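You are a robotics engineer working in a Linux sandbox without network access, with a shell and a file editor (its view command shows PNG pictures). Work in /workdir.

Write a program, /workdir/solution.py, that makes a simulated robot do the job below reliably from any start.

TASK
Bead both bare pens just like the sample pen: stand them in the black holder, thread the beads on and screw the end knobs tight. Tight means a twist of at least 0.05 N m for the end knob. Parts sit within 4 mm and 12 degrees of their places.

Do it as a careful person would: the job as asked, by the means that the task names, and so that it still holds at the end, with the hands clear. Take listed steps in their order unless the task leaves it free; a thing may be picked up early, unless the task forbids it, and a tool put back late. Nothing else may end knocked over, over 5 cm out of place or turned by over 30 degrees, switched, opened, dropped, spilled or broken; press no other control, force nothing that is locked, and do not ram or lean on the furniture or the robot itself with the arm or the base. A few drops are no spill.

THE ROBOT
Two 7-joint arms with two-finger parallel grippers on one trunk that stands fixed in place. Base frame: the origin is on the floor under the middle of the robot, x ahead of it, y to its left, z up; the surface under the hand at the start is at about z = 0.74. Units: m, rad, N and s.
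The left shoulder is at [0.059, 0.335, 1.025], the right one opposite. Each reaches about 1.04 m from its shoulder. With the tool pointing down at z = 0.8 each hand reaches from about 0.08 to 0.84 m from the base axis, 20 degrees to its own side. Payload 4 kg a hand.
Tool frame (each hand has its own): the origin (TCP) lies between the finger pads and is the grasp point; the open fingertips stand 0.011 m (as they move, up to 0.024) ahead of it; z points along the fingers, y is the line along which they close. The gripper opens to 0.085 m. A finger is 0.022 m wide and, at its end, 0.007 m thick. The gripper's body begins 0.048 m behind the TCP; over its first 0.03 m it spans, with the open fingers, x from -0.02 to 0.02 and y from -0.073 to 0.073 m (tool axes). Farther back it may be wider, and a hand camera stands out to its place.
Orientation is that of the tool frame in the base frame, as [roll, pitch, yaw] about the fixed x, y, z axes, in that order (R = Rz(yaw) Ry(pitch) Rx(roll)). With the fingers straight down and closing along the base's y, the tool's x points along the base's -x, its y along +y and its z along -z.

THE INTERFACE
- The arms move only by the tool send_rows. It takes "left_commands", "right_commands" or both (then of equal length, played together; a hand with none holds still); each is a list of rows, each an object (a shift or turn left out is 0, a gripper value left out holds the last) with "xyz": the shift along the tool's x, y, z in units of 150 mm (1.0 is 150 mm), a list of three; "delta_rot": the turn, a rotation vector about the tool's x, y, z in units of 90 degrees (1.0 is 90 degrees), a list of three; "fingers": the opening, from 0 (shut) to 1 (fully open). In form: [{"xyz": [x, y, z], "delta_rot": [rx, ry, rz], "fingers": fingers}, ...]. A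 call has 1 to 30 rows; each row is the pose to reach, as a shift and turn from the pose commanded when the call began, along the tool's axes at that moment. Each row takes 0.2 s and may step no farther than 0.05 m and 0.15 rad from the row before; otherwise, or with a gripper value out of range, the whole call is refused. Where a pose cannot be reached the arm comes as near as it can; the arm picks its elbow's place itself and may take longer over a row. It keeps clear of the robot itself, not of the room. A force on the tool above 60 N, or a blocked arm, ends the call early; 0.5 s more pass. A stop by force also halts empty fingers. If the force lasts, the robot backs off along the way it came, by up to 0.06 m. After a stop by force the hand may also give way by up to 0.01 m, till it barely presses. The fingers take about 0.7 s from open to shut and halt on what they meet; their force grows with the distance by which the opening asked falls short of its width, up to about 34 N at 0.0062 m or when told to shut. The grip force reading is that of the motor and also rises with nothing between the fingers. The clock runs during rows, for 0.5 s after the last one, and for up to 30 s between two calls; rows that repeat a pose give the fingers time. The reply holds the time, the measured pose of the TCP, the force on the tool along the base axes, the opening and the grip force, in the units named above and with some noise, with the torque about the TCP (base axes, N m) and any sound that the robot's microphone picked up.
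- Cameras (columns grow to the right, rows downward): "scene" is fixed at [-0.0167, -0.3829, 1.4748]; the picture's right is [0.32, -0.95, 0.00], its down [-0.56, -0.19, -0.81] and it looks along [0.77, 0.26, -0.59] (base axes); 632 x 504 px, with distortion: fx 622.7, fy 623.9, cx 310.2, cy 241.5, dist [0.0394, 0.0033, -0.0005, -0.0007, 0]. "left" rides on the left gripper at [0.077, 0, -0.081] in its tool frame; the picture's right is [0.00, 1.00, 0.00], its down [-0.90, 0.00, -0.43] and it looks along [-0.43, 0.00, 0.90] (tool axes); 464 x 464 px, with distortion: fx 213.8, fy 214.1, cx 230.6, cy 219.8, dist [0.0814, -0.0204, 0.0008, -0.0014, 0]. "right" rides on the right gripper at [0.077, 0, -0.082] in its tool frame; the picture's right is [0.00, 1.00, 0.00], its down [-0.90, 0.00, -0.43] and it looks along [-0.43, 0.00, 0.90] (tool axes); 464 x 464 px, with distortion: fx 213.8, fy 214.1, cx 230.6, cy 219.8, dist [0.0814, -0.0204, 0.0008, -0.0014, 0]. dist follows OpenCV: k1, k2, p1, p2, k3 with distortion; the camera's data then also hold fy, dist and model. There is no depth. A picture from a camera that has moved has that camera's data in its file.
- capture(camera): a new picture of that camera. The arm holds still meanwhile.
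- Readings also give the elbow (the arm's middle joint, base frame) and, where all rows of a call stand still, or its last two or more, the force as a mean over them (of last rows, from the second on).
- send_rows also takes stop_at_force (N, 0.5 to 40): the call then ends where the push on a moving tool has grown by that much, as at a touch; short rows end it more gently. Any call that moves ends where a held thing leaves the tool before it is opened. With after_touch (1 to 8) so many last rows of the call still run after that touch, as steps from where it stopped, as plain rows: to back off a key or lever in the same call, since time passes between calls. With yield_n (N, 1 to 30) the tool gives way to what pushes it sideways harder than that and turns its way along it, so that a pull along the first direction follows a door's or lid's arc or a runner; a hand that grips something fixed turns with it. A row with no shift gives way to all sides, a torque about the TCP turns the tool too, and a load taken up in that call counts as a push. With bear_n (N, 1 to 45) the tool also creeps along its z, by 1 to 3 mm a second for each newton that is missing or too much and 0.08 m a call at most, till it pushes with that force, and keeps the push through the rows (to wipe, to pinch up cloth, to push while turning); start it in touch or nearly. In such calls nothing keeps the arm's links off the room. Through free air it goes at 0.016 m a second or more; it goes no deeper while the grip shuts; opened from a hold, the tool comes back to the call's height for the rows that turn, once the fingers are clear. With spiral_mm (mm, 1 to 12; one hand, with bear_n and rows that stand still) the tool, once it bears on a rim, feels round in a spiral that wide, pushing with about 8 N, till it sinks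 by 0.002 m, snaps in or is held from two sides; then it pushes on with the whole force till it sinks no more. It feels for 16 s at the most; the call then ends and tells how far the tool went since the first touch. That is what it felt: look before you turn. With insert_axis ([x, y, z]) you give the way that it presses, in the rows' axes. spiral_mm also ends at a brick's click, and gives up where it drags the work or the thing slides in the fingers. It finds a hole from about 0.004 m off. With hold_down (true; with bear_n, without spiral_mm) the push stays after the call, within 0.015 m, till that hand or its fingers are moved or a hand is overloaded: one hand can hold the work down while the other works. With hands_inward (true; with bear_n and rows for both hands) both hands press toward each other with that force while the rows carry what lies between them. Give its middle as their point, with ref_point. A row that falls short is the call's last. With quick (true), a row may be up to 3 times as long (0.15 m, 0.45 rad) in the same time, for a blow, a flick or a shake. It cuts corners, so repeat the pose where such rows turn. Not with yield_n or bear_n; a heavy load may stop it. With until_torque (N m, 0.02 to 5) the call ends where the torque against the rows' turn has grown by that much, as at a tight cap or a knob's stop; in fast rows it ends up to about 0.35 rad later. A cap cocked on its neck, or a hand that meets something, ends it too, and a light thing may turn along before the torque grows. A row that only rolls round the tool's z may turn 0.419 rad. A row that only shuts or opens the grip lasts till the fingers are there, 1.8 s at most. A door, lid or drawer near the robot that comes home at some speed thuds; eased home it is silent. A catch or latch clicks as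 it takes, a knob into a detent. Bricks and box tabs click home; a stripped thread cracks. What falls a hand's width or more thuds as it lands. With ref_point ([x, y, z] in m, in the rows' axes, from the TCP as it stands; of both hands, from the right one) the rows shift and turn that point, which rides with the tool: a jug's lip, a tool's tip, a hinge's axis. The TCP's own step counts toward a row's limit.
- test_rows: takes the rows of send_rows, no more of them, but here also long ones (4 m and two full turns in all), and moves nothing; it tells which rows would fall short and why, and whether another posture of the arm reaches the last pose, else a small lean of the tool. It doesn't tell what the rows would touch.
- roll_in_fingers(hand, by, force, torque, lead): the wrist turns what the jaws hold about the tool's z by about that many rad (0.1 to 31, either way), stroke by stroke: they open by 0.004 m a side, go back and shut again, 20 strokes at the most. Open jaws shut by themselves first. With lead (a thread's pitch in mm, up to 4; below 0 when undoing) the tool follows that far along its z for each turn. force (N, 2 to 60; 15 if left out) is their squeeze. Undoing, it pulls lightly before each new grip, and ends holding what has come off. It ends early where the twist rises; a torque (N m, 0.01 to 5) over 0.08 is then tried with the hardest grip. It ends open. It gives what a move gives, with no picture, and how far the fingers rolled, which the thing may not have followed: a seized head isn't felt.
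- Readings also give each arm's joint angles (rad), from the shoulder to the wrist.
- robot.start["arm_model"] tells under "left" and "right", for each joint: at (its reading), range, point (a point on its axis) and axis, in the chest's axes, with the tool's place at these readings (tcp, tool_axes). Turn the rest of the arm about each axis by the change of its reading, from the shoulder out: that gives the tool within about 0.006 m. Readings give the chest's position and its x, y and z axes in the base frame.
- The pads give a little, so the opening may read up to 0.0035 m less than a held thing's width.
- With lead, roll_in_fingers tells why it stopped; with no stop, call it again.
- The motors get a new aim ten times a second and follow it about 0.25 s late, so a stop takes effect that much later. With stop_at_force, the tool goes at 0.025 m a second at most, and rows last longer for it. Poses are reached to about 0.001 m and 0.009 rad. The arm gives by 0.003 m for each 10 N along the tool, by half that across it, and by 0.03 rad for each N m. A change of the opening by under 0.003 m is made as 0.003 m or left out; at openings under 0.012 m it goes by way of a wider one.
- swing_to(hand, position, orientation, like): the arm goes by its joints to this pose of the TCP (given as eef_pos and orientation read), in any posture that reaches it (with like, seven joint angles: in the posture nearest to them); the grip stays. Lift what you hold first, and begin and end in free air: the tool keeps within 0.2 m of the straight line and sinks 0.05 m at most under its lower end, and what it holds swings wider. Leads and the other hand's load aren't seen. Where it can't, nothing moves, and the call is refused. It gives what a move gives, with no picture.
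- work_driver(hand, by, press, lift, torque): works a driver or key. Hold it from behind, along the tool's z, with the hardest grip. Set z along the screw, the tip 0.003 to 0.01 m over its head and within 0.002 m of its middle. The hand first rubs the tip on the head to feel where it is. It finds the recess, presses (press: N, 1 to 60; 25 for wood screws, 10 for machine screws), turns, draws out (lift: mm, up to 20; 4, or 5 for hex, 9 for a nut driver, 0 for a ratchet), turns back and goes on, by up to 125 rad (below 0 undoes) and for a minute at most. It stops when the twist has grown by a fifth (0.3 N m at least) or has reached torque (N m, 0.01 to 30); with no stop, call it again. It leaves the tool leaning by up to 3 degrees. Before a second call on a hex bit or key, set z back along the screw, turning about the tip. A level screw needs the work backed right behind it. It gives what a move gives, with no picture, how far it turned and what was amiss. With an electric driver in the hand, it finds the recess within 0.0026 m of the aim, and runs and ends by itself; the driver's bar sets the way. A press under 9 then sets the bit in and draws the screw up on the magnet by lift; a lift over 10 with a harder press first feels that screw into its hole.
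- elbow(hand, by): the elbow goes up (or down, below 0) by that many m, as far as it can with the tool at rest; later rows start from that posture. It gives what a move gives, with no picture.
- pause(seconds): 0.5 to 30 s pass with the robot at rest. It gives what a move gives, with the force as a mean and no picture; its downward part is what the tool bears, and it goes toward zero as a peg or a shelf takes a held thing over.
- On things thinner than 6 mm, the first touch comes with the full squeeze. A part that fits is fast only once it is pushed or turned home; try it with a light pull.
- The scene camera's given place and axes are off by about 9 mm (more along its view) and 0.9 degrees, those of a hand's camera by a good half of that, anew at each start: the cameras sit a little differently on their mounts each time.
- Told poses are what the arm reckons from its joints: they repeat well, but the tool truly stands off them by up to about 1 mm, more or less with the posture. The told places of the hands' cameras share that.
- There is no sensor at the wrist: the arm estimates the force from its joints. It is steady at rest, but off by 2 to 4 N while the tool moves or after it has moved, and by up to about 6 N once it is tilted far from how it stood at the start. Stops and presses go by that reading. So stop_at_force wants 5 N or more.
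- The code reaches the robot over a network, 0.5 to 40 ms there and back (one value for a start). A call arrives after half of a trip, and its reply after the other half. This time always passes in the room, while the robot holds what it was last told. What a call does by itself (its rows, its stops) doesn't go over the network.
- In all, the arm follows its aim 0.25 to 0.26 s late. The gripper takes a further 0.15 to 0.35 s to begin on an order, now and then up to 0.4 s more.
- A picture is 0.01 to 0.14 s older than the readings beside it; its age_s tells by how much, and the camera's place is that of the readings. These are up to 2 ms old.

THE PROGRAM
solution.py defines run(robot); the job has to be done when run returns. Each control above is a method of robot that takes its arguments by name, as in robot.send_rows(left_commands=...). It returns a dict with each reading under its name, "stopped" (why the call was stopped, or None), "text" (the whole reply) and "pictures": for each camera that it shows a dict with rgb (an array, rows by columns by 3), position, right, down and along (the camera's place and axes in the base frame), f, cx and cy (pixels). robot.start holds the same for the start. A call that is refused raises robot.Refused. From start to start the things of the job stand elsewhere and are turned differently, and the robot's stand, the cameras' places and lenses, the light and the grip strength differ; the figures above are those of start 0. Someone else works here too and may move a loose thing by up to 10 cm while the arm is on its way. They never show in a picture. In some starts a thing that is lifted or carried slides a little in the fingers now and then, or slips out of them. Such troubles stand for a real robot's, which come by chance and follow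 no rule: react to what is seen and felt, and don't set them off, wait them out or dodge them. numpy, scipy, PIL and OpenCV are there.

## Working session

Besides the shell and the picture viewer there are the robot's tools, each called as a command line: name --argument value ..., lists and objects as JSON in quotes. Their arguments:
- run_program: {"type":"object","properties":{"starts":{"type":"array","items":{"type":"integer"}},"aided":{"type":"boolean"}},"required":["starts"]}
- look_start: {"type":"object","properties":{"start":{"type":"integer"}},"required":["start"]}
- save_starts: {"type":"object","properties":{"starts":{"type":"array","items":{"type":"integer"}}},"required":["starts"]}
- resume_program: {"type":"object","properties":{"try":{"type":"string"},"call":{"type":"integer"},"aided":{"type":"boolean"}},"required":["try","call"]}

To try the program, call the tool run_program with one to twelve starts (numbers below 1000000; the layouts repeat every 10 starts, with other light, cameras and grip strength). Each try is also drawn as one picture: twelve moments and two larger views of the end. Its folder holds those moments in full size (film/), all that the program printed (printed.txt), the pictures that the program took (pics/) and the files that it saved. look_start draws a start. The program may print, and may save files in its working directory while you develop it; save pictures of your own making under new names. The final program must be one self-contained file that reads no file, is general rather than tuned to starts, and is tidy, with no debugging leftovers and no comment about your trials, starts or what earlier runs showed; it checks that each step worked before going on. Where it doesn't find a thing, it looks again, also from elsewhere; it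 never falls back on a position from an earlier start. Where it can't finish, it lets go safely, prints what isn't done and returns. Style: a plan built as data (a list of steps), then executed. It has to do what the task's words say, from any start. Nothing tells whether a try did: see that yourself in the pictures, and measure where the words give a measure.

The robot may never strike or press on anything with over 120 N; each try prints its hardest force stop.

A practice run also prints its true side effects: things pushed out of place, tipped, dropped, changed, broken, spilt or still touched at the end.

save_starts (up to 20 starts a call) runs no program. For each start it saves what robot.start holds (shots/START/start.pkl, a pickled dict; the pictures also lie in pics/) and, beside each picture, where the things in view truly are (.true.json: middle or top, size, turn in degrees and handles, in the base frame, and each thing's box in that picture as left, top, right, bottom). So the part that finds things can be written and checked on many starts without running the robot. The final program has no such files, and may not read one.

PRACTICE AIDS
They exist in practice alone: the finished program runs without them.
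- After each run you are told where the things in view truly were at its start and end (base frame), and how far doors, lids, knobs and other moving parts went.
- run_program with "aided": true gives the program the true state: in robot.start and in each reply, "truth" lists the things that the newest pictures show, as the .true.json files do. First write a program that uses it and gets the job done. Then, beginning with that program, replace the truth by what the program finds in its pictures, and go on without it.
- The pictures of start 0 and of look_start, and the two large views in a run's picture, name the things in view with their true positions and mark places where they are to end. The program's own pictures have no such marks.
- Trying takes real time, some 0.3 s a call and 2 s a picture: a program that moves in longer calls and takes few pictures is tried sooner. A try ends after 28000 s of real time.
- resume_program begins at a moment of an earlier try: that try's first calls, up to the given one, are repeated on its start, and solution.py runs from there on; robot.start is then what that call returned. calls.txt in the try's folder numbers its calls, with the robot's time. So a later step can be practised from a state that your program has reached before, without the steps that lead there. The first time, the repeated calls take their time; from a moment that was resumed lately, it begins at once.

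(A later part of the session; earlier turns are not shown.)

```bash
cd /workdir; cat src/c_find.py
```

```text
# ---------------------------------------------------------------- finding things

# Tints are (log red / green, log blue / green) after the white balance.
TINTS = {PURPLE: (0.53, 0.77), TEAL: (-0.92, 0.04), PEARL: (0.0, -0.04), GOLD: (0.17, -0.68), SILVER: (-0.02, 0.0)}
BARREL_TINT = (0.28, 0.13)
SIGHT_RANGE = 0.33


@dataclass
class Part:
    kind: Kind
    centre: np.ndarray
    score: float
    axis: np.ndarray = None

    @property
    def floor(self):
        return min(self.centre[2] - self.kind.height / 2, PLATE_Z)


@dataclass
class PenPose:
    tip: np.ndarray
    axis: np.ndarray

    def point(self, distance):
        return self.tip + np.asarray(distance)[..., None] * self.axis


def floor_plan(board, cell):
    """A grid over the work area: its cells in the board's frame and in the base frame."""
    local = np.stack(np.meshgrid(np.arange(-0.26, 0.28, cell), np.arange(-0.5, 0.5, cell), [0.0], indexing="ij"), -1)[:, :, 0]
    return local, board.to_base(local)


def ground(board, point):
    local = board.to_local(point)
    if any(inside(local, plate) for plate in DARK_PLATES):
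        return PLATE_Z
    return BOARD_Z if inside(local, BOARD) else TABLE_Z


def consensus(views, points, measure, doubt=0.5):
    """Mean of measure(view, points) over the views that see each point; few views count for less."""
    total, count = 0.0, np.zeros(len(points))
    for view in views:
        seen = view.sees(points) & (length(points - view.position) < SIGHT_RANGE)
        if seen.any():
            values = measure(view, points[seen])
            spread = np.zeros((len(points),) + values.shape[1:])
            spread[seen] = values
            total, count = total + spread, count + seen
    if not count.any():
        return count
    return (total.T / (count + doubt)).T


def roundness(views, centres, radius, normal=None, count=24):
    """How well an outline of this radius shows all the way round each centre."""
    edges = consensus(views, centres, lambda view, c: view.edge(*view.ring(c, radius, normal, count)))
    return np.sort(edges, 1)[:, :count * 5 // 8].mean(1) if edges.ndim == 2 else edges


def peak_in_space(score, start, reach, heights):
    """The best point near start among several heights."""
    found = [climb(score, at_height(start, z), reach, reach / 2, rounds=2) for z in heights]
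    return max(found, key=lambda f: f[1])


def face(view, centre, radius):
    """Points over the side of a round thing that faces the camera."""
    return np.vstack([view.ring(centre, share * radius, count=16)[0] for share in (0.25, 0.5, 0.72)])


def tint_of(views, centre, radius):
    tints = [np.median(view.tint(face(view, centre, radius)), 0) for view in views if view.sees(centre)]
    return np.median(tints, 0) if tints else np.full(2, np.inf)


def sparkle(views, centre):
    """How busy a thing's face is: next to nothing for a pearl."""
    levels = [np.percentile(view.roughness(face(view, centre, PEARL.radius)), 30) for view in views if view.sees(centre)]
    return float(np.median(levels))


def find_round_things(views, board):
    """(centre, roundness) of everything of about a bead's size, the roundest first."""
    local, cells = floor_plan(board, 2 * MM)
    on_plate = [np.any([inside(local, plate, margin) for plate in DARK_PLATES], 0) for margin in (0, 4 * MM)]
    levels = [(TABLE_Z, ~inside(local, BOARD)), (BOARD_Z, inside(local, BOARD, 6 * MM) & ~on_plate[0]), (PLATE_Z, on_plate[1])]
    scores = np.zeros((len(levels),) + local.shape[:2])
    for score, (z, region) in zip(scores, levels):
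        score[region] = roundness(views, cells[region] + (z + 8 * MM) * UP, 8.2 * MM, count=16)
    best = scores.max(0)
    things = []
    for i, j in np.argwhere((best == ndimage.maximum_filter(best, 7)) & (best > 0.05)):
        heights = levels[np.argmax(scores[:, i, j])][0] + np.array([4, 8, 12]) * MM
        points = (cells[i, j] + square_grid(2 * MM, MM)[:, None] + heights[:, None] * UP).reshape(-1, 3)
        values = np.maximum(roundness(views, points, KNOB.radius), roundness(views, points, PEARL.radius))
        things.append((points[np.argmax(values)], float(values.max())))
    return sorted(things, key=lambda thing: -thing[1])


def bare_pegs(views, board):
    """The pegs that show their own pale top in most views."""
    sightings = [index for view in views for index, _ in sight_pegs(view, board, 3 * MM)]
    return [peg for index, peg in enumerate(peg_tops(board)) if sightings.count(index) >= 2]


def find_sockets(views, board):
    """The middles of the two socket mouths, or None: first the dark plate, then the rims."""
    cell = 3 * MM
    local, cells = floor_plan(board, cell)
    points = (cells + (BOARD_Z + HOLDER_PLATE) * UP).reshape(-1, 3)
    dark = consensus(views, points, lambda view, p: view.darkness(p), 0.1).reshape(local.shape[:2])
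    dark[np.any([inside(local, plate, 4 * MM) for plate in DARK_PLATES], 0) | (local[..., 0] < BOARD[0] - 0.04)] = 0
    window = square_grid(30 * cell, cell).reshape(61, 61, 3)
    outline = (-HOLDER_HALF[0], HOLDER_HALF[0], -HOLDER_HALF[1], HOLDER_HALF[1])
    best = (0.45, None, None)
    for yaw in range(0, 180, 3):
        plate, rim = (inside(window @ turn("z", yaw), outline, margin) for margin in (0, 0.012))
        fit = cv2.filter2D(dark, -1, plate / plate.sum() - 0.7 * (rim & ~plate) / (rim & ~plate).sum())
        if fit.max() > best[0]:
            best = (fit.max(), cells.reshape(-1, 3)[np.argmax(fit)], board.yaw + yaw)
    if best[1] is None:
        return None
    heights = BOARD_Z + SOCKET_HEIGHT + np.arange(-10, 9, 2) * MM
    mouths = [peak_in_space(lambda c: socket_fit(views, c), best[1] + side * SOCKET_OFFSET * heading(best[2]), 8 * MM, heights)
              for side in (-1, 1)]
    sockets = np.array([mouth for mouth, _ in mouths])
    apart = length(sockets[0] - sockets[1])
    return sockets if min(fit for _, fit in mouths) > 0.08 and abs(apart - 2 * SOCKET_OFFSET) < 5 * MM else None


def socket_fit(views, mouths):
    def rims(view, centres):
        return (view.edge(*view.ring(centres, SOCKET_RADIUS, UP)) + view.edge(*view.ring(centres, SOCKET_BORE, UP))).mean(1) / 2
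    return consensus(views, mouths, rims)


def shaft_edges(view, points, axis, radius):
    """How clearly both sides of a round shaft show at points on its axis."""
    side = radius * unit(np.cross(axis, points - view.position))
    return (view.edge(points + side, axis) + view.edge(points - side, axis)) / 2


def pinkness(view, points):
    return np.exp(-(length(view.tint(points) - BARREL_TINT) / 0.17) ** 4) * (1 - view.darkness(points))


def pen_fit(views, pen):
    barrel = pen.point(np.linspace(PEN_CONE + 2 * MM, PEN_BARREL - 2 * MM, 20))
    ends = pen.point(np.r_[PEN_CONE + np.array([1, 3, -1, -3]) * MM, PEN_BARREL + np.array([-1, -3, 1, 3]) * MM])
    rod = pen.point(np.linspace(PEN_COLLAR + 5 * MM, PEN_LENGTH - 5 * MM, 12))
    return (consensus(views, barrel, lambda v, p: shaft_edges(v, p, pen.axis, PEN_RADIUS)).mean()
            + consensus(views, barrel, pinkness).mean() / 2
            + consensus(views, ends, pinkness) @ np.tile([1, 1, -1, -1], 2) / 8
            + consensus(views, rod, lambda v, p: shaft_edges(v, p, pen.axis, ROD_RADIUS)).mean())


def held_pen_fit(view, pen):
    """How well the rod, its end, the collar and the barrel's end show where a pen in the fingers would have them."""
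    rod = pen.point(np.linspace(PEN_COLLAR + 6 * MM, PEN_LENGTH - 6 * MM, 16))
    end = pen.point(PEN_LENGTH + np.array([-11, -8, -6, -4, -3, -1, 0, 2, 4, 7]) * MM)
    near = unit(np.cross(pen.axis, np.cross(view.position - pen.tip, pen.axis)))
    red = view.tint(pen.point(PEN_CONE + np.array([9, 6, 3, -3, -6, -9]) * MM) + PEN_RADIUS * near)[:, 0]
    return (shaft_edges(view, rod, pen.axis, ROD_RADIUS).mean()
            + shaft_edges(view, end, pen.axis, ROD_RADIUS) @ np.repeat([1, -1], 5) / 5
            + view.edge(*view.ring(pen.point(PEN_COLLAR), PEN_RADIUS, pen.axis)).mean()
            + np.clip(red / BARREL_TINT[0], 0, 1) @ np.repeat([1, -1], 3) / 4)


def refit_pen(fit, pen, sideways, starts):
    """The pen near this one with the best fit, and that fit.

    Each start holds a shift along the pen, a shift and a turn sideways and, where those are free
    too, a shift and a turn the third way, in mm and degrees.
    """
    middle, third = pen.point(0.05), np.cross(pen.axis, sideways)

    def moved(x):
        x = np.r_[x, 0, 0]
        axis = unit(pen.axis + np.radians(x[2]) * sideways + np.radians(x[4]) * third)
        return PenPose(middle + (x[0] * pen.axis + x[1] * sideways + x[3] * third) * MM - 0.05 * axis, axis)

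    def refined(x):
        for spread in (3, 1):
            x = optimize.minimize(lambda x: -fit(moved(x)), x, method="Nelder-Mead", options={
                "initial_simplex": x + spread * np.eye(len(x) + 1, len(x)), "xatol": 0.1, "fatol": 1e-3}).x
        return moved(x)

    best = max(map(refined, sorted(map(np.array, starts), key=lambda x: -fit(moved(x)))[:6]), key=fit)
    return best, fit(best)


def refit_lying_pen(views, pen, in_height=True):
    return refit_pen(lambda p: pen_fit(views, p), pen, unit(np.cross(UP, pen.axis)), [np.zeros(5 if in_height else 3)])


def refit_held_pen(view, pen):
    starts = itertools.product(range(-12, 7, 2), (-1.2, 0, 1.2), [0], range(-4, 5, 2), range(-15, 16, 3))
    return refit_pen(lambda p: held_pen_fit(view, p), pen, view.pose[1][:, 1], starts)


def find_lying_pens(views, board):
    cell = 2 * MM
    _, cells = floor_plan(board, cell)
    window = square_grid(22 * cell, cell).reshape(45, 45, 3)
    half = (PEN_BARREL - PEN_CONE) / 2
    best, guess = np.zeros(cells.shape[:2]), np.zeros(cells.shape[:2] + (2,))
    for z in (TABLE_Z + PEN_RADIUS, BOARD_Z + PEN_RADIUS, PIN_Z, CRADLE_Z - 2 * MM):
        pink = consensus(views, (cells + z * UP).reshape(-1, 3), pinkness).reshape(best.shape)
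        for yaw in range(0, 180, 5):
            bar = inside(window @ turn("z", yaw), (-half, half, -4.5 * MM, 4.5 * MM))
            fit = cv2.filter2D(pink, -1, bar / bar.sum())
            guess[fit > best], best = (z, yaw), np.maximum(best, fit)
    pens = []
    for i, j in np.argwhere((best == ndimage.maximum_filter(best, 11)) & (best > 0.35)):
        middle, yaw = at_height(cells[i, j], guess[i, j, 0]), board.yaw + guess[i, j, 1]
        ways = [PenPose(middle - (PEN_CONE + half) * axis, axis) for axis in (heading(yaw), -heading(yaw))]
        nearest = sorted((view for view in views if view.sees(middle)), key=lambda view: length(view.position - middle))[:4]
        pen, fit = max((refit_lying_pen(nearest, way) for way in ways), key=lambda f: f[1])
        if fit > 0.7 and all(length(pen.point(0.045) - other.point(0.045)) > 0.011 for other in pens):
            pens.append(pen)
    return pens


def read_order(views, collar):
    """The beads and spacers of an upright pen from its collar up: the order whose colours fit best."""
    def misfit(order):
        tops = np.cumsum([kind.height for kind in order])
        return sum(length(tint_of(views, collar + (top - kind.height / 2) * UP, kind.height / 3) - TINTS[kind])
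                   for kind, top in zip(order, tops))

    orders = [[a, s, b, t, c] for a, b, c in itertools.permutations(BEADS) for s, t in itertools.permutations(SPACERS)]
    best, second = sorted(orders, key=misfit)[:2]
    if not misfit(best) < 0.7 * misfit(second):
        raise Trouble("the beads on the pen cannot be told apart")
    return best


def circles(view, centres, radii):
    """How clearly level circles of these radii show round each centre."""
    return np.mean([view.edge(*view.ring(centres, radius, UP), faint=0.02).mean(1) for radius in radii], 0)


def outline_fit(view, kind, centres):
    return view.edge(*view.ring(centres, kind.radius, count=32)).mean(1)


def upright_fit(view, kind, centres):
    """How well an upright part shows at each centre to a camera that stands over it."""
    if kind is KNOB:
        return outline_fit(view, kind, centres) + 2 * circles(view, centres + 5 * MM * UP, np.linspace(1.5, 6.5, 6) * MM)
    half = kind.height / 2 * UP
    return (outline_fit(view, kind, centres) + circles(view, centres - half, [HOLE_RADIUS]) / 2
            + circles(view, centres + half, HOLE_RADIUS + np.linspace(0, 2.1, 4) * MM))


def hole_contrast(view, mouths, axes):
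    """How much darker a hole's mouth is than the rim round it."""
    axes = axes[..., None, :]
    inner = view.lightness(view.ring(mouths, 1.1 * MM, axes, 6)[0]).mean(-1)
    rim = view.lightness(view.ring(mouths, 3.9 * MM, axes, 12)[0])
    return np.percentile(rim, 35, axis=-1) - inner


def directions(step, lowest=-90):
    """Unit vectors about step degrees apart, from straight up to this elevation."""
    rings = [(e, np.arange(0, 360, step / max(np.cos(np.radians(e)), step / 360))) for e in np.arange(90, lowest - 1, -step)]
    return np.vstack([slanting(azimuths, e) for e, azimuths in rings])


def hole_axis(views, kind, centres, lowest=0, step=4):
    """The way a bead's or spacer's hole runs, and how clearly it shows; centres has one for each view."""
    axes = directions(step, lowest)
    total, weight = np.zeros(len(axes)), np.zeros(len(axes))
    for view, centre in zip(views, centres):
        facing = axes @ unit(view.position - centre)
        share = np.clip((np.abs(facing) - 0.3) / 0.3, 0, 1)
        total += share * hole_contrast(view, centre + np.sign(facing)[:, None] * axes * (kind.height / 2 - 0.4 * MM), axes)
        weight += share
    fit = total / (weight + 0.5)
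    return axes[np.argmax(fit)], float(fit.max())


def rod_fit(views, tips, socket, free):
    """How well a rod with this much of it bare shows below each of these tips."""
    axes = unit(tips - socket + SOCKET_DEPTH / 2 * UP)[:, None]
    points = tips[:, None] - axes * np.linspace(1.5 * MM, min(0.65 * free, 0.03), 12)[:, None]
    return np.mean([shaft_edges(view, points, axes, ROD_RADIUS).mean(1) for view in views], 0)


def has_turned(before, after, centre):
    """Whether the pattern of a rhinestone bead differs between two views from one place."""
    points = np.vstack([after.ring(centre, radius, count=48)[0] for radius in np.arange(1, 7, 0.5) * MM])
    patterns = [View.read(view.grey - cv2.GaussianBlur(view.grey, (0, 0), 4), view.pixel(points)) for view in (before, after)]
    note("ncc", np.corrcoef(patterns)[0, 1])
    return np.corrcoef(patterns)[0, 1] < 0.5


def facet_fit(view, centre, axes):
    """How well the edges on a knob's ball run along and round each of these axes."""
    normals = directions(5)
    normals = normals[normals @ unit(view.position - centre) > 0.5]
    points = centre + 7.6 * MM * normals
    slopes = sum(way * (view.lightness(points + 0.3 * MM * way) - view.lightness(points - 0.3 * MM * way))[:, None]
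                 for way in across(normals))
    strength = length(slopes) ** 2 / (length(slopes) ** 2 + 0.06 ** 2)
    angles = np.arctan2(axes @ slopes.T, axes @ np.cross(normals, slopes).T)
    return np.cos(4 * angles) @ strength / (strength.sum() + 10)


def foot_fit(view, centre, axis):
    """How clearly a knob's foot stands out from its ball, if its top points along axis."""
    points, tangents = view.ring(centre - np.array([[7.5], [8.2], [8.9]]) * MM * axis, 5.8 * MM, axis)
    outside = length(np.cross(points - centre, unit(centre - view.position))) > 8.6 * MM
    return (view.edge(points, tangents) * outside).mean(1).max()


def part_axis(views, part):
    """The way a part's hole runs; for a knob, the way from its foot to its top."""
    if part.kind is not KNOB:
        centres = [climb(lambda c: roundness([view], c, part.kind.radius), part.centre, 3 * MM, 0.75 * MM)[0] for view in views]
        return hole_axis(views, part.kind, centres)[0]
    axes = directions(4, 0)
    axis = axes[np.argmax(sum(facet_fit(view, part.centre, axes) for view in views))]
    if axis[2] > 0.8:
        return UP
    return max((axis, -axis), key=lambda way: sum(foot_fit(view, part.centre, way) for view in views))


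class Sighting:
    """What some views show of one round thing."""

    def __init__(self, views, board, centre, score):
        self.views, self.centre, self.score = views, centre, score
        self.tint, self.sparkle = tint_of(views, centre, KNOB.radius), sparkle(views, centre)
        self.darkness = np.median([view.darkness(face(view, centre, KNOB.radius)).mean() for view in views])
        on_peg = length((peg_tops(board) - centre)[:, :2]).min() < 3.5 * MM
        self.floors = {PEG_Z} if on_peg else {ground(board, centre + offset) for offset in square_grid(7 * MM, 7 * MM)}
        self.fits = {kind: self.place(kind)[1] for kind in (PEARL, KNOB, SILVER)}

    def place(self, kind):
        """The middle that it has as a part of this kind, on the floor that fits best, and that fit."""
        heights = [floor + kind.height / 2 for floor in self.floors]
        return peak_in_space(lambda c: roundness(self.views, c, max(kind.radius, KNOB.radius)), self.centre, 2 * MM, heights)

    def likeness(self, kind):
        if kind not in self.fits:
            return self.score * (length(self.tint - TINTS[kind]) < 0.3) * (self.score > 0.15)
        if length(self.tint - TINTS[SILVER]) > 0.14 or self.darkness > 0.45:
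            return 0
        fit = self.fits[kind] * (self.fits[kind] / max(self.fits.values())) ** 3
        if kind is SILVER:
            return fit * (fit > 0.2) * min(self.sparkle / 0.07, 1)
        if kind is PEARL:
            return fit * np.clip(-self.tint[1] / 0.04, 0.3, 1) * (1 - self.darkness) ** 4
        return fit * min(self.sparkle / 0.04, 1) * (1 - self.darkness) * np.exp(-(length(self.tint - TINTS[SILVER]) / 0.09) ** 2)


def sort_parts(views, board, wanted, false_alarms, sockets, pens):
    """The loose parts: as many of each kind as are wanted, the likeliest first, and whatever else is in the way."""
    bare = bare_pegs(views, board)
    taken = [post(peg, 3.5 * MM, 1) for peg in bare] + [post(socket, 0.02, 1) for socket in (() if sockets is None else sockets)]
    taken += [Frame(pen.tip, bearing(pen.axis)).prism((0, PEN_LENGTH, -7 * MM, 7 * MM), 1) for pen in pens]
    taken += [board.prism(SAMPLE_STAND, 1)] + [board.prism(cradle, 1) for cradle in CRADLES]
    things = []
    for centre, score in find_round_things(views, board):
        near = [view for view in views if view.sees(centre) and length(view.position - centre) < SIGHT_RANGE]
        if near and clearance(centre[None], taken) > 0:
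            things.append(Sighting(near, board, centre, score))
    parts = []
    for kind, count in wanted.items():
        hopeful = [thing for thing in things if thing.likeness(kind) > 0.03
                   and not any(kind is other and length((thing.centre - spot)[:2]) < 6 * MM for other, spot in false_alarms)]
        for thing in sorted(hopeful, key=lambda thing: -thing.likeness(kind))[:count]:
            things.remove(thing)
            parts.append(Part(kind, thing.place(kind)[0], thing.likeness(kind)))
    parts += [Part(OTHER, thing.centre, thing.score) for thing in things if thing.score > 0.22]
    known = bare + [part.centre for part in parts]
    return parts + [Part(OTHER, peg + 8 * MM * UP, 0) for peg in peg_tops(board)
                    if all(length((peg - other)[:2]) > 5 * MM for other in known)]


def is_kind(views, kind, centre, fit):
    return fit > 0.12


def sits_on_pen(views, kind, centre):
    fit = peak_in_space(lambda c: roundness(views, c, max(kind.radius, KNOB.radius)), centre, 3 * MM, [centre[2]])[1]
    note("sits", kind.name, fit, tint_of(views, centre, kind.height / 3), sparkle(views, centre))
    return True
```

```bash
cd /workdir; cat src/d_arm.py; cat src/f_plan.py; cat src/z_dev.py
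```

```text
# ---------------------------------------------------------------- moving the arms

ROW_SHIFT, ROW_TURN = 0.04, 0.125
TRAVEL_MARGIN = 0.018


def raised(pose, height):
    return pose[0] + height * UP, pose[1]


def placed(points, pose):
    """Points given in tool axes, in the base frame."""
    return np.asarray(points) @ pose[1].T + pose[0]


def pose_with(point, place, axes):
    """The pose that has this point of the tool at that place."""
    return place - axes @ point, axes


def line(start, goal, step=ROW_SHIFT, pivot=np.zeros(3)):
    """Poses after start up to goal, along which the pivot goes straight."""
    a, b, swing = placed(pivot, start), placed(pivot, goal), rotvec(start[1].T @ goal[1])
    count = int(max(length(b - a) / step, length(goal[0] - start[0]) / ROW_SHIFT, length(swing) / ROW_TURN)) + 1
    return [pose_with(pivot, a + t * (b - a), start[1] @ rotation(t * swing)) for t in np.arange(1, count + 1) / count]


class Link:
    """The robot and its newest readings."""

    def __init__(self, robot):
        self.robot, self.readings = robot, dict(robot.start)

    def call(self, control, **arguments):
        try:
            reply = getattr(self.robot, control)(**arguments)
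        except self.robot.Refused as refusal:
            raise Trouble(f"{control} was refused: {refusal}")
        self.readings.update(reply)
        return reply


class Arm:
    def __init__(self, link, name, side):
        self.link, self.name, self.side = link, name, side
        self.mount, self.white = np.zeros(6), np.zeros(2)
        self.load, self.put_back = np.zeros((0, 3)), None
        self.wall = 0.45

    def reading(self, name):
        return np.array(self.link.readings[f"{self.name}_{name}"])

    @property
    def pose(self):
        return self.reading("eef_pos"), Rotation.from_euler("xyz", self.reading("orientation")).as_matrix()

    @property
    def width(self):
        return float(self.reading("width"))

    @property
    def joints(self):
        return np.degrees(self.reading("joint angles"))

    def view(self, picture):
        return View(picture, self.pose, self.width, self.mount, self.white)

    def look(self):
        return self.view(self.link.call("capture", camera=self.name)["pictures"][self.name])

    def beyond_wall(self, pose):
        return placed(hand_solids(FULL_OPENING).reshape(-1, 3), pose)[:, 1].max() + 0.01 - self.wall

    def strain(self, *poses):
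        strain = max(posture(*pose, self.side)[0] for pose in poses)
        return strain if strain < 2.5 and max(map(self.beyond_wall, poses)) < 0 else np.inf

    def rows_clear_of_wall(self, poses):
        """How many of these poses the arm can go through at once; the elbow is raised where it nears the wall."""
        if self.side < 0:
            return len(poses)
        for raise_first in (False, True):
            if raise_first:
                self.link.call("elbow", hand=self.name, by=0.3)
            spare = self.wall - 0.04 - elbow_track(self.joints, [self.pose] + poses, self.side)[:, 1]
            count = int(np.argmax(np.r_[spare, -1] < 0))
            if count:
                return count
        count = int(np.argmax(np.r_[spare, -1] < -0.03))
        if not count:
            raise Trouble(f"the {self.name} elbow would meet the wall")
        return min(count, 3)

    def send(self, poses, widths=None, **options):
        """Plays poses, with an opening for each or for all; tells whether a force ended it."""
        widths = widths if isinstance(widths, list) else [widths] * len(poses)
        position, axes = self.pose
        while poses:
            count, rows = self.rows_clear_of_wall(poses[:30]), []
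            for pose, width in zip(poses[:count], widths):
                rows.append({"xyz": list((pose[0] - position) @ axes / 0.15),
                             "delta_rot": list(rotvec(axes.T @ pose[1]) / (np.pi / 2))})
                if width is not None:
                    rows[-1]["fingers"] = min(width / FULL_OPENING, 1.0)
            stopped = self.link.call("send_rows", **{f"{self.name}_commands": rows}, **options)["stopped"]
            if stopped and options and "force" in stopped:
                return True
            if stopped:
                raise Trouble(f"the {self.name} arm stopped: {stopped}")
            (position, axes), poses, widths = pose, poses[count:], widths[count:]
        return False

    def grip(self, width):
        self.send([self.pose], width)
        return self.width

    def release(self, width):
        self.load, self.put_back = np.zeros((0, 3)), None
        self.grip(width)

    def move(self, goal, step=ROW_SHIFT, pivot=np.zeros(3), rest=0):
        self.send(line(self.pose, goal, step, pivot) + [goal] * rest)

    def feel(self, goal, step=5 * MM, force=7):
        """Goes straight toward goal till it touches something; tells whether it did."""
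        return self.send(line(self.pose, goal, step), stop_at_force=force)

    def settle(self, goal, pivot, tolerance=0.3 * MM):
        for _ in range(3):
            if length(placed(pivot, self.pose) - placed(pivot, goal)) < tolerance:
                break
            self.move(goal, rest=1)

    def way_to(self, goal):
        """Poses from here to goal: straight for a small turn, else as the joints would go."""
        start = self.pose
        if length(rotvec(start[1].T @ goal[1])) < 0.6:
            return [start] + line(start, goal)
        first, last = self.joints, posture(*goal, self.side)[1]
        if last is None:
            raise Trouble(f"the {self.name} arm cannot reach that far")
        shares = np.linspace(0, 1, 150)
        model = [linkage(first + t * (last - first), self.side)[1] for t in shares]
        shift, swing = start[0] - model[0][0], rotvec(model[0][1].T @ start[1])
        way = [start]
        for t, (position, axes) in zip(shares, model):
            position = position + (1 - t) * shift
            position[2] = start[0][2] + t * (goal[0][2] - start[0][2])
            pose = position, axes @ rotation((1 - t) * swing)
            position[1] -= max(self.beyond_wall(pose), 0) * min(10 * t, 1)
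            if length(pose[0] - way[-1][0]) > 0.8 * ROW_SHIFT or length(rotvec(way[-1][1].T @ pose[1])) > 0.8 * ROW_TURN:
                way.append(pose)
        return way + [goal]

    def travel(self, goal, obstacles, width=None):
        """Goes to goal over the obstacles, leaving and arriving straight up and down where it is tight."""
        way = self.way_to(goal)
        widths = {round(self.width, 3), round(width or self.width, 3)}
        skin = np.vstack([cloud[::3] for w in widths for cloud in hand_points(w)] + [self.load])
        heights = []
        for pose in way:
            sideways, upward = gaps(placed(skin, pose), obstacles)
            heights.append(pose[0][2] + max(0, TRAVEL_MARGIN - upward[sideways < TRAVEL_MARGIN].min()))
        lifted = np.array([h > pose[0][2] for h, pose in zip(heights, way)])
        heights = np.maximum(heights, ndimage.maximum_filter1d(heights * lifted, 3))
        heights = np.minimum(np.maximum.accumulate(heights), np.maximum.accumulate(heights[::-1])[::-1])
        high = [(at_height(position, z), axes) for (position, axes), z in zip(way, heights)]
        rise = line(way[0], high[0], 0.025) + [high[0]] if high[0][0][2] > way[0][0][2] + MM else []
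        cruise = [pose for a, b in zip(high, high[1:]) for pose in line(a, b)]
        descent = [high[-1]] * 2 + line(high[-1], goal, 0.025) if high[-1][0][2] > goal[0][2] + MM else []
        rest = cruise + descent + [goal] * 2
        self.send(rise + rest, [None] * len(rise) + [width] * len(rest))
        if length(self.pose[0] - goal[0]) > 5 * MM or length(rotvec(self.pose[1].T @ goal[1])) > 0.05:
            raise Trouble(f"the {self.name} arm fell short of its goal")



# ---------------------------------------------------------------- the plan

TRIES = 5


@dataclass(frozen=True)
class Step:
    """An action of the job, and a check that it has worked; an action without one checks itself."""
    title: str
    action: tuple
    check: tuple = None


def make_plan():
    pens, places = range(2), range(len(BEADS + SPACERS))
    return ([Step("find the board and the parts", (Job.get_bearings,)),
             Step("read the sample pen", (Job.read_sample,)),
             Step("see that the holder stands firm", (Job.steady_holder,))]
            + [Step(f"stand pen {n + 1} in the holder", (Job.stand_pen, n), (Job.pen_stands, n)) for n in pens]
            + [Step(f"thread part {place + 1} onto pen {n + 1}", (Job.thread, n, place), (Job.carries, n, place + 1))
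               for n in pens for place in places]
            + [step for n in pens for step in (
                Step(f"put the end knob on pen {n + 1}", (Job.put_on_knob, n), (Job.carries, n, len(places) + 1)),
                Step(f"screw the end knob of pen {n + 1} tight", (Job.screw_tight, n), (Job.is_tight, n)))]
            + [Step("look both pens over", (Job.inspect,))])


def carry_out(job, step):
    """Does a step, and again after a trouble; tells whether it is done."""
    def call(method, *arguments):
        return method(job, *arguments)

    for attempt in range(TRIES):
        try:
            if attempt:
                job.recover()
                if step.check and call(*step.check):
                    return True
            call(*step.action)
            if step.check is None or call(*step.check):
                return True
            print(f"{step.title}: the check shows that it has not worked")
        except Trouble as trouble:
            print(f"{step.title}: {trouble}")
            note("TROUBLE", trouble, traceback.format_exc())
    return False


def run(robot):
    job, plan = Job(robot), make_plan()
    for index, step in enumerate(plan):
        note("STEP", step.title)
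        if not carry_out(job, step):
            try:
                job.clear_hands()
            except Trouble as trouble:
                print(f"The hands could not be cleared: {trouble}")
            print("Not done:", "; ".join(rest.title for rest in plan[index:]))
            return
    print("Both pens stand in the holder, beaded like the sample, with their end knobs tight.")

# ================= development only =================
import pickle, sys, time, traceback
np.set_printoptions(precision=2, suppress=True, linewidth=200)
_N, _L, _J, _C = [], [], [], []
def note(*a):
    t = _J[0].link.readings["clock"] if _J else 0
    if a[0] == "TROUBLE": a = a[:2] + ("/".join(l.split(" in ")[-1] for l in a[2].split("\n") if l.startswith("  File")),)
    _N.append(f"{t:6.1f} #{len(_L)} " + " ".join(f"{x:.3g}" if isinstance(x, float) else str(x) for x in a))
_init, _look = Job.__init__, Arm.look
def _init2(self, robot):
    _init(self, robot); _J.append(self)
Job.__init__ = _init2
def _look2(self):
    v = _look(self); j = _J[0]; f = sys._getframe(1); names = []
    while f and f.f_code.co_name != "carry_out":
        if not f.f_code.co_name.startswith("<"): names.append(f.f_code.co_name)
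        f = f.f_back
    r = self.link.readings; pic = {k: x for k, x in r["pictures"][self.name].items() if k != "rgb"}
    _L.append(dict(pic, cam=self.name, tag="/".join(names[::-1]), png=cv2.imencode(".png", r["pictures"][self.name]["rgb"])[1],
                   state={k: x for k, x in r.items() if k not in ("pictures", "text", "arm_model")}, mount=self.mount, white=self.white,
                   board=None if j.board is None else (j.board.origin, j.board.yaw), sockets=None if j.sockets is None else j.sockets.copy(),
                   stacks=[[k.name for k in p.stack] for p in j.pens], leans=[p.lean for p in j.pens],
                   parts=[(p.kind.name, p.centre) for p in j.parts]))
    v.index = len(_L) - 1
    if self.put_back is not None and r.get("truth"):
        p, ax = self.pose; t = min(r["truth"], key=lambda t: length(np.array(t["centre"]) - p))
        _L[-1]["held"] = (t["name"], (np.array(t["centre"]) - p) @ ax / MM, t["tilt"])
    return v
Arm.look = _look2
_stock = Job.take_stock
def _stock2(self, views):
    _stock(self, views)
    note("stock", [(p.kind.name[:6], round(float(p.score), 2), *np.round(p.centre, 3).tolist()) for p in self.parts], len(self.lying_pens), None if self.sockets is None else np.round(self.sockets, 3).tolist())
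Job.take_stock = _stock2
_call = Link.call
def _call2(self, control, **k):
    r = _call(self, control, **k)
    _C.append((control, k, {a: x for a, x in r.items() if a not in ("pictures", "arm_model", "truth")}))
    if "heard" in r["text"]: note("HEARD", [l for l in r["text"].split("\n") if "heard" in l])
    if r["stopped"] and "as much as was asked" not in r["stopped"]: note("STOPPED", r["stopped"])
    return r
Link.call = _call2
_run = run
def run(robot):
    t0 = time.time()
    try: _run(robot)
    except Exception: note(traceback.format_exc()); print(traceback.format_exc()[-300:])
    open("notes.txt", "w").write("\n".join(_N) + "\n"); pickle.dump(_L, open("log.pkl", "wb")); pickle.dump((_J[0].link.robot.start, _C), open("calls.pkl", "wb"))
    print("real", round(time.time() - t0))
```

```bash
cd /workdir; sed -n 1,430p src/e_job.py
```

```text
# ---------------------------------------------------------------- the job

WORK_TILT = 39  # At this tilt a hand's camera stands straight over what the fingertips hold.
HOVER = 0.035
BARREL_HOLD, BARREL_APPROACH, HANDS_APART, MOST_TURNS = 0.059, 0.04, 45, 11
PARKED = (0.50, 0.40, 1.01)
# Camera places for the left hand (x, y, height over the board, azimuth, tilt); the right mirrors them.
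CALIBRATION = [(-0.07, 0.17, 0.29, -130, 0), (-0.06, 0.22, 0.24, -70, 15)]
SURVEY = [(-0.12, 0.33, 0.20, 0, 5), (-0.12, 0.19, 0.20, 0, 5), (-0.12, 0.05, 0.20, 0, 5), (-0.11, 0.14, 0.21, 0, 35),
          (-0.01, 0.04, 0.21, -15, 30), (-0.03, 0.15, 0.23, 25, 15), (0.0, 0.32, 0.20, 0, 25)]
WIDER_SURVEY = [(0.10, 0.06, 0.25, -15, 40), (0.10, 0.22, 0.25, 0, 40), (0.09, 0.38, 0.21, 0, 35),
                (-0.02, 0.44, 0.20, 0, 20), (-0.13, 0.44, 0.20, 0, 5)]
SPARE_PLACES = [(x, s * y) for s in (1, -1) for x in (-0.0665, -0.0095) for y in (0.1545, 0.2035)] + [(-0.0665, -0.025)]


@dataclass
class Pen:
    """A pen that is to stand in one socket of the holder, and what it carries."""
    standing: bool = False
    tight: bool = False
    stack: list = field(default_factory=list)
    lean: np.ndarray = field(default_factory=lambda: np.zeros(3))


@dataclass(eq=False)
class Grasp:
    arm: Arm
    axes: np.ndarray
    point: np.ndarray
    opening: float

    def at(self, place, axes=None):
        return pose_with(self.point, place, self.axes if axes is None else axes)


def grip_point(tilt, depth):
    """The point between the pads that lies this far over their lowest corner."""
    s, c = np.sin(np.radians(tilt)), np.cos(np.radians(tilt))
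    x = -np.clip(tilt / 20, -1, 1) * max(PAD_HALF - depth / (abs(s) + c), 0)
    return np.array([x, 0, fingertip(0.02) - (depth - PAD_HALF * abs(s) - x * s) / c])


def cheapest(options, further_cost):
    """Of (cost, option) pairs, the one whose cost is least once the further cost is added."""
    best = (np.inf, None)
    for cost, option in sorted(options, key=lambda pair: pair[0]):
        if cost >= best[0]:
            break
        best = min(best, (cost + further_cost(option), option), key=lambda pair: pair[0])
    return best


def is_upright(kind, axis):
    return axis[2] > (0.85 if kind in SPACERS else 0.96)


def degrees_between(a, b):
    return float(np.degrees(np.arccos(np.clip(np.dot(unit(a), unit(b)), -1, 1))))


def azimuth_of(axes):
    return bearing(axes[:, 1]) + 90


class Job:
    def __init__(self, robot):
        self.link = Link(robot)
        self.arms = [Arm(self.link, "left", 1), Arm(self.link, "right", -1)]
        self.board = self.sockets = None
        self.order, self.parts, self.lying_pens = [], [], []
        self.pens = [Pen(), Pen()]
        self.false_alarms, self.bad_grasps = [], []
        self.stale = self.holder_drawn = self.holder_lost = False

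    # ------------------------------------------------------------ what is known of the room

    def floors(self):
        return ([post((0, 0), 9, TABLE_Z), self.board.prism(BOARD, BOARD_Z)]
                + [self.board.prism(plate, PLATE_Z) for plate in DARK_PLATES])

    def things(self, without=()):
        """Everything that stands on the floors, as upright prisms."""
        board, sample = self.board, self.board.to_base([*SAMPLE, 0])
        prisms = [board.prism(cradle, CRADLE_Z) for cradle in CRADLES] + [board.prism(SIGN, SIGN_Z)]
        prisms += [post(sample, 0.014, SIGN_Z), post(sample, 0.011, SAMPLE_COLLAR_Z + 0.085)]
        for peg in peg_tops(board):
            prisms += [post(peg, PEG_RADIUS, PEG_Z), post(peg, 2 * MM, PIN_Z)]
        for part in self.parts:
            if not any(part is other for other in without):
                prisms.append(post(part.centre, part.kind.radius, part.centre[2] + part.kind.height / 2))
        for pen in self.lying_pens:
            if not any(pen is other for other in without):
                frame = Frame(pen.tip, bearing(pen.axis))
                prisms += [frame.prism((0, PEN_COLLAR, -PEN_RADIUS, PEN_RADIUS), pen.point(0.045)[2] + PEN_RADIUS),
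                           frame.prism((PEN_COLLAR, PEN_LENGTH, -2 * MM, 2 * MM), pen.point(0.115)[2] + 3 * MM)]
        if self.sockets is not None:
            frame = Frame(self.sockets.mean(0), bearing(self.sockets[1] - self.sockets[0]))
            outline = (-HOLDER_HALF[0], HOLDER_HALF[0], -HOLDER_HALF[1], HOLDER_HALF[1])
            prisms.append(frame.prism(outline, self.sockets[:, 2].max() - SOCKET_HEIGHT + HOLDER_PLATE))
            for n, (socket, pen) in enumerate(zip(self.sockets, self.pens)):
                if not any(other == ("socket", n) for other in without if isinstance(other, tuple)):
                    prisms.append(post(socket, SOCKET_RADIUS, socket[2]))
                if pen.standing and not any(pen is other for other in without):
                    prisms += [post(socket, 0.011, self.stack_top(n)[2] + 4 * MM),
                               post(socket, 0.1 if self.holder_lost else 5 * MM, self.rod_tip(n)[2])]
        return prisms

    def on_pen(self, n, distance):
        """The point of a standing pen's axis at this distance from its writing tip."""
        share = (distance - SOCKET_DEPTH / 2) / (PEN_LENGTH - SOCKET_DEPTH / 2)
        return self.sockets[n] + (distance - SOCKET_DEPTH) * UP + share * self.pens[n].lean

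    def rod_tip(self, n):
        return self.on_pen(n, PEN_LENGTH)

    def stack_length(self, n):
        return PEN_COLLAR + sum(kind.height for kind in self.pens[n].stack)

    def stack_top(self, n):
        return self.on_pen(n, self.stack_length(n))

    def crowding(self, pose, width, wanted, without=(), floor=TABLE_Z):
        """A cost that grows as the hand has less room than wanted, and is endless where it would touch."""
        floors = self.floors()
        things = self.things(without) + [prism for prism in floors if prism[-1] > floor + MM]
        pads, body = (placed(cloud, pose) for cloud in hand_points(round(width, 3)))
        room = min(clearance(pads, things), clearance(body, things + floors) - 4 * MM)
        if min(room, clearance(pads, floors)) < 0.6 * MM:
            return np.inf
        return 3 * max(1 - room / wanted, 0) ** 2

    # ------------------------------------------------------------ getting about and looking

    def other(self, arm):
        return self.arms[arm is self.arms[0]]

    def go(self, arm, pose, width=None, alone=True):
        if alone:
            self.park(self.other(arm))
        arm.travel(pose, self.floors() + self.things(), width)

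    def park(self, arm):
        place = np.array(PARKED) * [1, arm.side, 1] + [0, self.board.origin[1], 0]
        if length(arm.pose[0] - place) > 0.02:
            arm.travel((place, attitude(0, 15)), self.floors() + self.things())

    def nearer_arm(self, point):
        return self.arms[int(point[1] < 0)]

    def tour(self, arm, stations):
        views = []
        for x, y, height, azimuth, tilt in stations:
            camera = self.board.to_base([x, y * arm.side, BOARD_Z + height])
            poses = [(abs(lean) / 20 + rise / 0.03, pose_with(CAMERA, camera + rise * UP, attitude(azimuth * arm.side, tilt + lean)))
                     for lean in (0, -5, 5, -10, 10, -20, 20) for rise in (0, 0.03, 0.07, 0.11)]
            _, pose = cheapest(poses, lambda p: arm.strain(p) + 3 * self.crowding(p, FULL_OPENING, 0.025))
            if pose is not None:
                self.go(arm, pose, FULL_OPENING, alone=False)
                views.append(arm.look())
        self.park(arm)
        return views

    def look_from(self, arm, target, offset):
        """A view of target with the camera at that offset from it, or None where the hand cannot go."""
        options, now = [], arm.pose[1]
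        for azimuth, tilt, farther in itertools.product(range(-120, 121, 15), range(-20, 81, 10), (1, 1.25, 1.6)):
            axes = attitude(azimuth, tilt)
            x, y, z = -offset @ axes
            down, aside = np.degrees(np.arctan2([-x, y], [z, np.hypot(x, z)]))
            if -8 < down < 30 and abs(aside) < 28:
                cost = length(rotvec(now.T @ axes)) / 2 + 4 * (farther - 1) + (abs(aside) + abs(down - 20)) / 80
                options.append((cost, pose_with(CAMERA, target + farther * offset, axes)))
        _, pose = cheapest(options, lambda p: arm.strain(p) + 2 * self.crowding(p, FULL_OPENING, 0.015))
        if pose is None:
            return None
        self.go(arm, pose, FULL_OPENING)
        return arm.look()

    def look_round(self, arm, target, sides, distance):
        """Views of target from several sides, each an (azimuth from the arm's side, elevation)."""
        toward_arm = bearing(SHOULDER * [1, arm.side, 1] - target)
        offsets = [distance * slanting(toward_arm + a, e) for a, e in sides]
        views = [view for view in (self.look_from(arm, target, offset) for offset in offsets) if view is not None]
        if len(views) < min(2, len(sides)):
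            raise Trouble("there is no room to look from")
        return views

    def look_past_load(self, arm, view, targets, count, without=()):
        """Slanting views of targets by shifting the hand, without turning it; view shows where the hand hides things."""
        position, axes = view.pose
        things, options = self.things(), []
        for azimuth, elevation in itertools.product(range(0, 360, 20), (60, 50, 38)):
            for distance in (0.113, 0.14, 0.18, 0.22, 0.26, 0.3):
                camera = targets[0] + distance * slanting(azimuth, elevation)
                pose = pose_with(CAMERA, camera, axes)
                around = np.vstack([view.ring(target, 0.013, UP, 8)[0] for target in targets]) + position - pose[0]
                if (view.sees(around).all() and clearance(placed(arm.load, pose), things + self.floors()) > 15 * MM
                        and clearance(np.linspace(camera, targets[-1], 20)[:-4], self.things(without)) > 4 * MM):
                    cost = distance / 0.05 + abs(elevation - 50) / 40 + self.crowding(pose, arm.width, 0.015)
                    cost += arm.strain(pose) if cost < np.inf else 0
                    if cost < np.inf:
                        options.append((cost, azimuth, pose))
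                        break

        def spread(chosen):
            normals = heading(np.array([azimuth for _, azimuth, _ in chosen], float))[:, :2]
            least_gap = min((abs(wrapped(a[1] - b[1])) for a, b in itertools.combinations(chosen, 2)), default=180)
            return sum(cost for cost, _, _ in chosen) + 2 / (np.linalg.eigvalsh(normals.T @ normals)[0] + 0.01) + 30 / (least_gap + 1)

        options = {azimuth: (cost, azimuth, pose) for cost, azimuth, pose in sorted(options, key=lambda option: -option[0])}
        if len(options) < count:
            raise Trouble("there is no room to look from")
        chosen = min(itertools.combinations(options.values(), count), key=spread)
        views = []
        for _, _, pose in sorted(chosen, key=lambda option: (option[1] - azimuth_of(axes)) % 360):
            self.go(arm, pose)
            views.append(arm.look())
        return views

    # ------------------------------------------------------------ taking stock

    def get_bearings(self):
        """Finds the board, calibrates both cameras on it and takes stock."""
        first = [arm.look() for arm in self.arms]
        self.board, fit = find_board(first)
        for x, y in ((0.55, 0.2), (0.65, 0.25)):
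            if fit > 0.45:
                break
            for arm in self.arms:
                arm.travel((np.array([x, y * arm.side, 1.02]), attitude(0, 20)), [post((0, 0), 9, TABLE_Z)], FULL_OPENING)
            first = [arm.look() for arm in self.arms]
            self.board, fit = find_board(first)
        if fit <= 0.45:
            self.board = None
            raise Trouble("the board is not in view")
        for arm in self.arms:
            arm.wall = self.board.origin[1] + WALL_ROOM
        self.park(self.arms[1])
        views = [[view] + self.tour(arm, CALIBRATION + SURVEY) for arm, view in zip(self.arms, first)]
        self.board, mounts = calibrate(views, self.board)
        for arm, mount, group in zip(self.arms, mounts, views):
            arm.mount, arm.white = mount, arm.white + white_balance(group, self.board)
            for view in group:
                view.white = arm.white
        self.take_stock(views[0][1:] + views[1][1:])

    def survey(self, wider=False):
        for arm in self.arms:
            self.park(arm)
        self.take_stock([view for arm in self.arms for view in self.tour(arm, SURVEY + WIDER_SURVEY * wider)])

    def take_stock(self, views):
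        self.note_sockets(find_sockets(views, self.board))
        self.lying_pens = find_lying_pens(views, self.board)
        used = [kind for pen in self.pens for kind in pen.stack]
        wanted = {kind: len(self.pens) - used.count(kind) for kind in (PURPLE, TEAL, GOLD, SILVER, PEARL, KNOB)}
        self.parts = sort_parts(views, self.board, wanted, self.false_alarms, self.sockets, self.lying_pens)
        self.stale = False

    def note_sockets(self, sockets):
        """Takes over newly measured sockets, keeping which is which."""
        if sockets is None:
            return
        if self.sockets is not None and length(sockets - self.sockets).sum() > length(sockets[::-1] - self.sockets).sum():
            sockets = sockets[::-1].copy()
        overhang = self.board.to_local(sockets.mean(0))
        if inside(overhang, BOARD) or not inside(overhang, BOARD, 0.075):
            sockets[:, 2] = (BOARD_Z if inside(overhang, BOARD) else TABLE_Z) + SOCKET_HEIGHT
        self.sockets, self.holder_lost = sockets, False

    def read_sample(self):
        collar = self.board.to_base([*SAMPLE, SAMPLE_COLLAR_Z])
        self.order = read_order(self.look_round(self.arms[1], collar + 0.032 * UP, [(-20, 35), (15, 35)], 0.16), collar)
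        print("The sample reads, from the collar up:", ", ".join(kind.name for kind in self.order))

    def examine_holder(self):
        if self.sockets is None:
            self.survey(wider=True)
        if self.sockets is None:
            raise Trouble("the holder is not in view")
        middle = self.sockets.mean(0)
        views = self.look_round(self.nearer_arm(middle), middle, [(-60, 60), (0, 65), (60, 60)], 0.19)
        sockets = find_sockets(views, self.board)
        if sockets is None:
            self.sockets = None
            raise Trouble("the holder is no longer where it was")
        self.note_sockets(sockets)

    # ------------------------------------------------------------ the holder and the pens

    def overhang(self):
        """How the holder should shift so that neither socket stands beyond the board's edge."""
        local = self.board.to_local(self.sockets)
        if not inside(local.mean(0), BOARD, 0.03):
            return np.zeros(3)
        low, high = np.array(BOARD[0::2]) + 8 * MM, np.array(BOARD[1::2]) - 8 * MM
        shift = np.maximum(low - local[:, :2].min(0), 0) + np.minimum(high - local[:, :2].max(0), 0)
        return turn("z", self.board.yaw) @ np.r_[shift, 0]

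    def steady_holder(self):
        """A holder that hangs over the board's edge would rock: it is drawn a little way onto the board."""
        self.examine_holder()
        shift = self.overhang()
        if length(shift) < 6 * MM or self.holder_drawn:
            return
        shift *= min(1, 0.038 / length(shift))
        n = int(np.argmax(self.sockets @ shift))
        along = unit(self.sockets[1 - n] - self.sockets[n])
        levelling = rotation(np.cross(along, unit(along * [1, 1, 0])))
        place = self.sockets[n] - 0.012 * UP
        goal = at_height(place + shift, BOARD_Z + SOCKET_HEIGHT - 0.012)
        options = [(abs(wrapped(azimuth - bearing(along))) / 60, Grasp(arm, attitude(azimuth, 45), np.array([0, 0, 0.012]), 0.04))
                   for arm in self.arms for azimuth in range(-90, 91, 10)]
        _, grasp = cheapest(options, lambda g: sum(
            g.arm.strain(g.at(p)) + self.crowding(g.at(p), g.opening, 8 * MM, [("socket", n)]) for p in (place, goal)))
        if grasp is None:
            raise Trouble("the holder cannot be grasped")
        arm = grasp.arm
        self.go(arm, raised(grasp.at(place), HOVER), grasp.opening)
        self.close_in(grasp, place, 2 * SOCKET_RADIUS)
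        self.holder_drawn = True
        high = max(place[2], goal[2]) + 2 * MM
        axes = levelling @ grasp.axes
        arm.move(grasp.at(at_height(place, high), axes), 3 * MM, grasp.point)
        arm.feel(grasp.at(at_height(goal, high), axes), force=15)
        arm.feel(grasp.at(at_height(placed(grasp.point, arm.pose), goal[2]), axes), 2 * MM)
        self.let_go(arm, grasp.opening)
        self.sockets = self.sockets + shift
        self.examine_holder()

    def close_in(self, grasp, place, size):
        """Sinks from the hover onto a thing of this size and shuts the fingers on it."""
        arm, pose = grasp.arm, grasp.at(place)
        self.bad_grasps.append((place, grasp))
        arm.move(raised(pose, 0.02))
        arm.settle(raised(pose, 0.02), grasp.point, 0.5 * MM)
        if arm.feel(pose) and arm.pose[0][2] > pose[0][2] + 1.5 * MM:
            self.stale = True
            raise Trouble("a finger met something on its way down")
        arm.settle(pose, grasp.point, 0.7 * MM)
        if not size - 3.5 * MM < arm.grip(0) < size + 1.5 * MM:
            self.stale = True
            width = arm.width
            arm.grip(grasp.opening)
            raise Trouble(f"the fingers shut to {width / MM:.1f} mm on what should be {size / MM:.1f} mm")
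        self.bad_grasps.pop()

    def let_go(self, arm, opening, rise=HOVER):
        arm.release(opening)
        arm.move(raised(arm.pose, rise), 0.015)

    def check_hold(self, arm, size):
        if arm.width < size - 3.5 * MM:
            self.stale, arm.put_back = True, None
            raise Trouble("the thing has slipped out of the fingers")

    def wariness(self, place, grasp):
        """A cost for a grasp that is like one that has failed there."""
        return sum(2 * (other.arm is grasp.arm) * np.exp(-(length(rotvec(other.axes.T @ grasp.axes)) / 0.4) ** 2)
                   for spot, other in self.bad_grasps if length(spot - place) < 0.01)

    def level_pen(self, pen):
        """A measured pen that lies on its cradles or flat on a floor gets the exact height of those."""
        middle = pen.point(0.045)
        z = min((CRADLE_Z - 2 * MM, ground(self.board, middle) + PEN_RADIUS), key=lambda z: abs(middle[2] - z))
        if abs(middle[2] - z) > (8 if z > PIN_Z else 4.5) * MM or abs(pen.axis[2]) > 0.1:
            return pen
        axis = unit(pen.axis * [1, 1, 0])
        return PenPose(at_height(middle, z) - 0.045 * axis, axis)

    def plan_pen(self, pen, n):
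        """A grasp for a lying pen, how far from its tip, and the tool's axes that stand it in socket n."""
        upright = lru_cache(None)(lambda arm, tilt, distance, point: cheapest(
            [(arm.strain(pose_with(point, self.sockets[n] + distance * UP, axes)), axes)
             for axes in (attitude(azimuth, tilt) for azimuth in range(-180, 180, 15))],
            lambda axes: self.crowding(pose_with(point, self.sockets[n] + (distance - 0.034) * UP, axes), 0.028, 0.012, [("socket", n), pen])))
        pitch = np.degrees(np.arcsin(pen.axis[2]))
        options = []
        for arm, way, tilt, distance in itertools.product(self.arms, (1, -1), range(-40, 61, 10), (0.053, 0.06, 0.068)):
            standing = tilt + way * (90 - pitch)
            place = pen.point(distance)
            depth = min(0.014, place[2] - ground(self.board, place) - 1.5 * MM)
            grasp = Grasp(arm, attitude(bearing(way * pen.axis), tilt), grip_point(tilt, depth), 0.026)
            if -50 <= standing <= 95:
                cost = abs(tilt + 30) / 60 + (distance - 0.053) / 0.02 + arm.strain(grasp.at(place), raised(grasp.at(place), 0.05))
                options.append((cost + self.wariness(place, grasp), (grasp, distance, standing)))

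        def further_cost(option):
            grasp, distance, standing = option
            place = pen.point(distance)
            cost = self.crowding(grasp.at(place), grasp.opening, 4 * MM, [pen], ground(self.board, place))
            return cost if cost == np.inf else cost + upright(grasp.arm, standing, distance, tuple(grasp.point))[0]

        _, option = cheapest(options, further_cost)
        if option is None:
            raise Trouble("the pen cannot be grasped where it lies")
        grasp, distance, standing = option
        return grasp, distance, upright(grasp.arm, standing, distance, tuple(grasp.point))[1]

    def pick_pen(self, n):
        """Takes a lying pen; gives its grasp, how it lies in the tool's axes, and the axes that stand it up."""
        if not self.lying_pens:
            self.survey(wider=True)
        if not self.lying_pens or self.sockets is None:
            raise Trouble("no bare pen is in view" if self.sockets is not None else "the holder is not in view")
        pen = self.lying_pens[0] = self.level_pen(self.lying_pens[0])
        grasp, distance, axes = self.plan_pen(pen, n)
        arm = grasp.arm
        self.go(arm, raised(grasp.at(pen.point(distance)), 0.045), grasp.opening)
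        seen, fit = refit_lying_pen([arm.look()], pen, in_height=False)
        aside = (seen.point(distance) - pen.point(distance)) @ grasp.axes[:, 1]
        note("pen hover", arm.name, fit, (seen.point(distance) - pen.point(distance)) / MM, degrees_between(seen.axis, pen.axis))
        if fit < 0.6 or degrees_between(seen.axis, pen.axis) > 5 or length(seen.tip - pen.tip) > 12 * MM:
            self.stale = True
            raise Trouble("the pen is no longer where it was")
        pen.tip = pen.tip + aside * grasp.axes[:, 1]
        self.close_in(grasp, pen.point(distance), 2 * PEN_RADIUS)
        self.lying_pens.pop(0)
        self.stale, picked = True, arm.pose
        held = PenPose((pen.tip - picked[0]) @ picked[1], pen.axis @ picked[1])
        arm.load = held.point(np.linspace(0, PEN_LENGTH, 16))
        arm.put_back = lambda: self.set_down(arm, picked, 2 * PEN_RADIUS)
        arm.move(raised(picked, 0.03), 0.01)
        return grasp, held, axes

    def sight_socket(self, arm, n):
        """Sees the empty socket n past the held pen and corrects the holder's place."""
        views = self.look_past_load(arm, arm.look(), [self.sockets[n]], 1, [("socket", n)])
        mouth, fit = climb(lambda c: socket_fit(views, c), self.sockets[n], 6 * MM, MM)
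```

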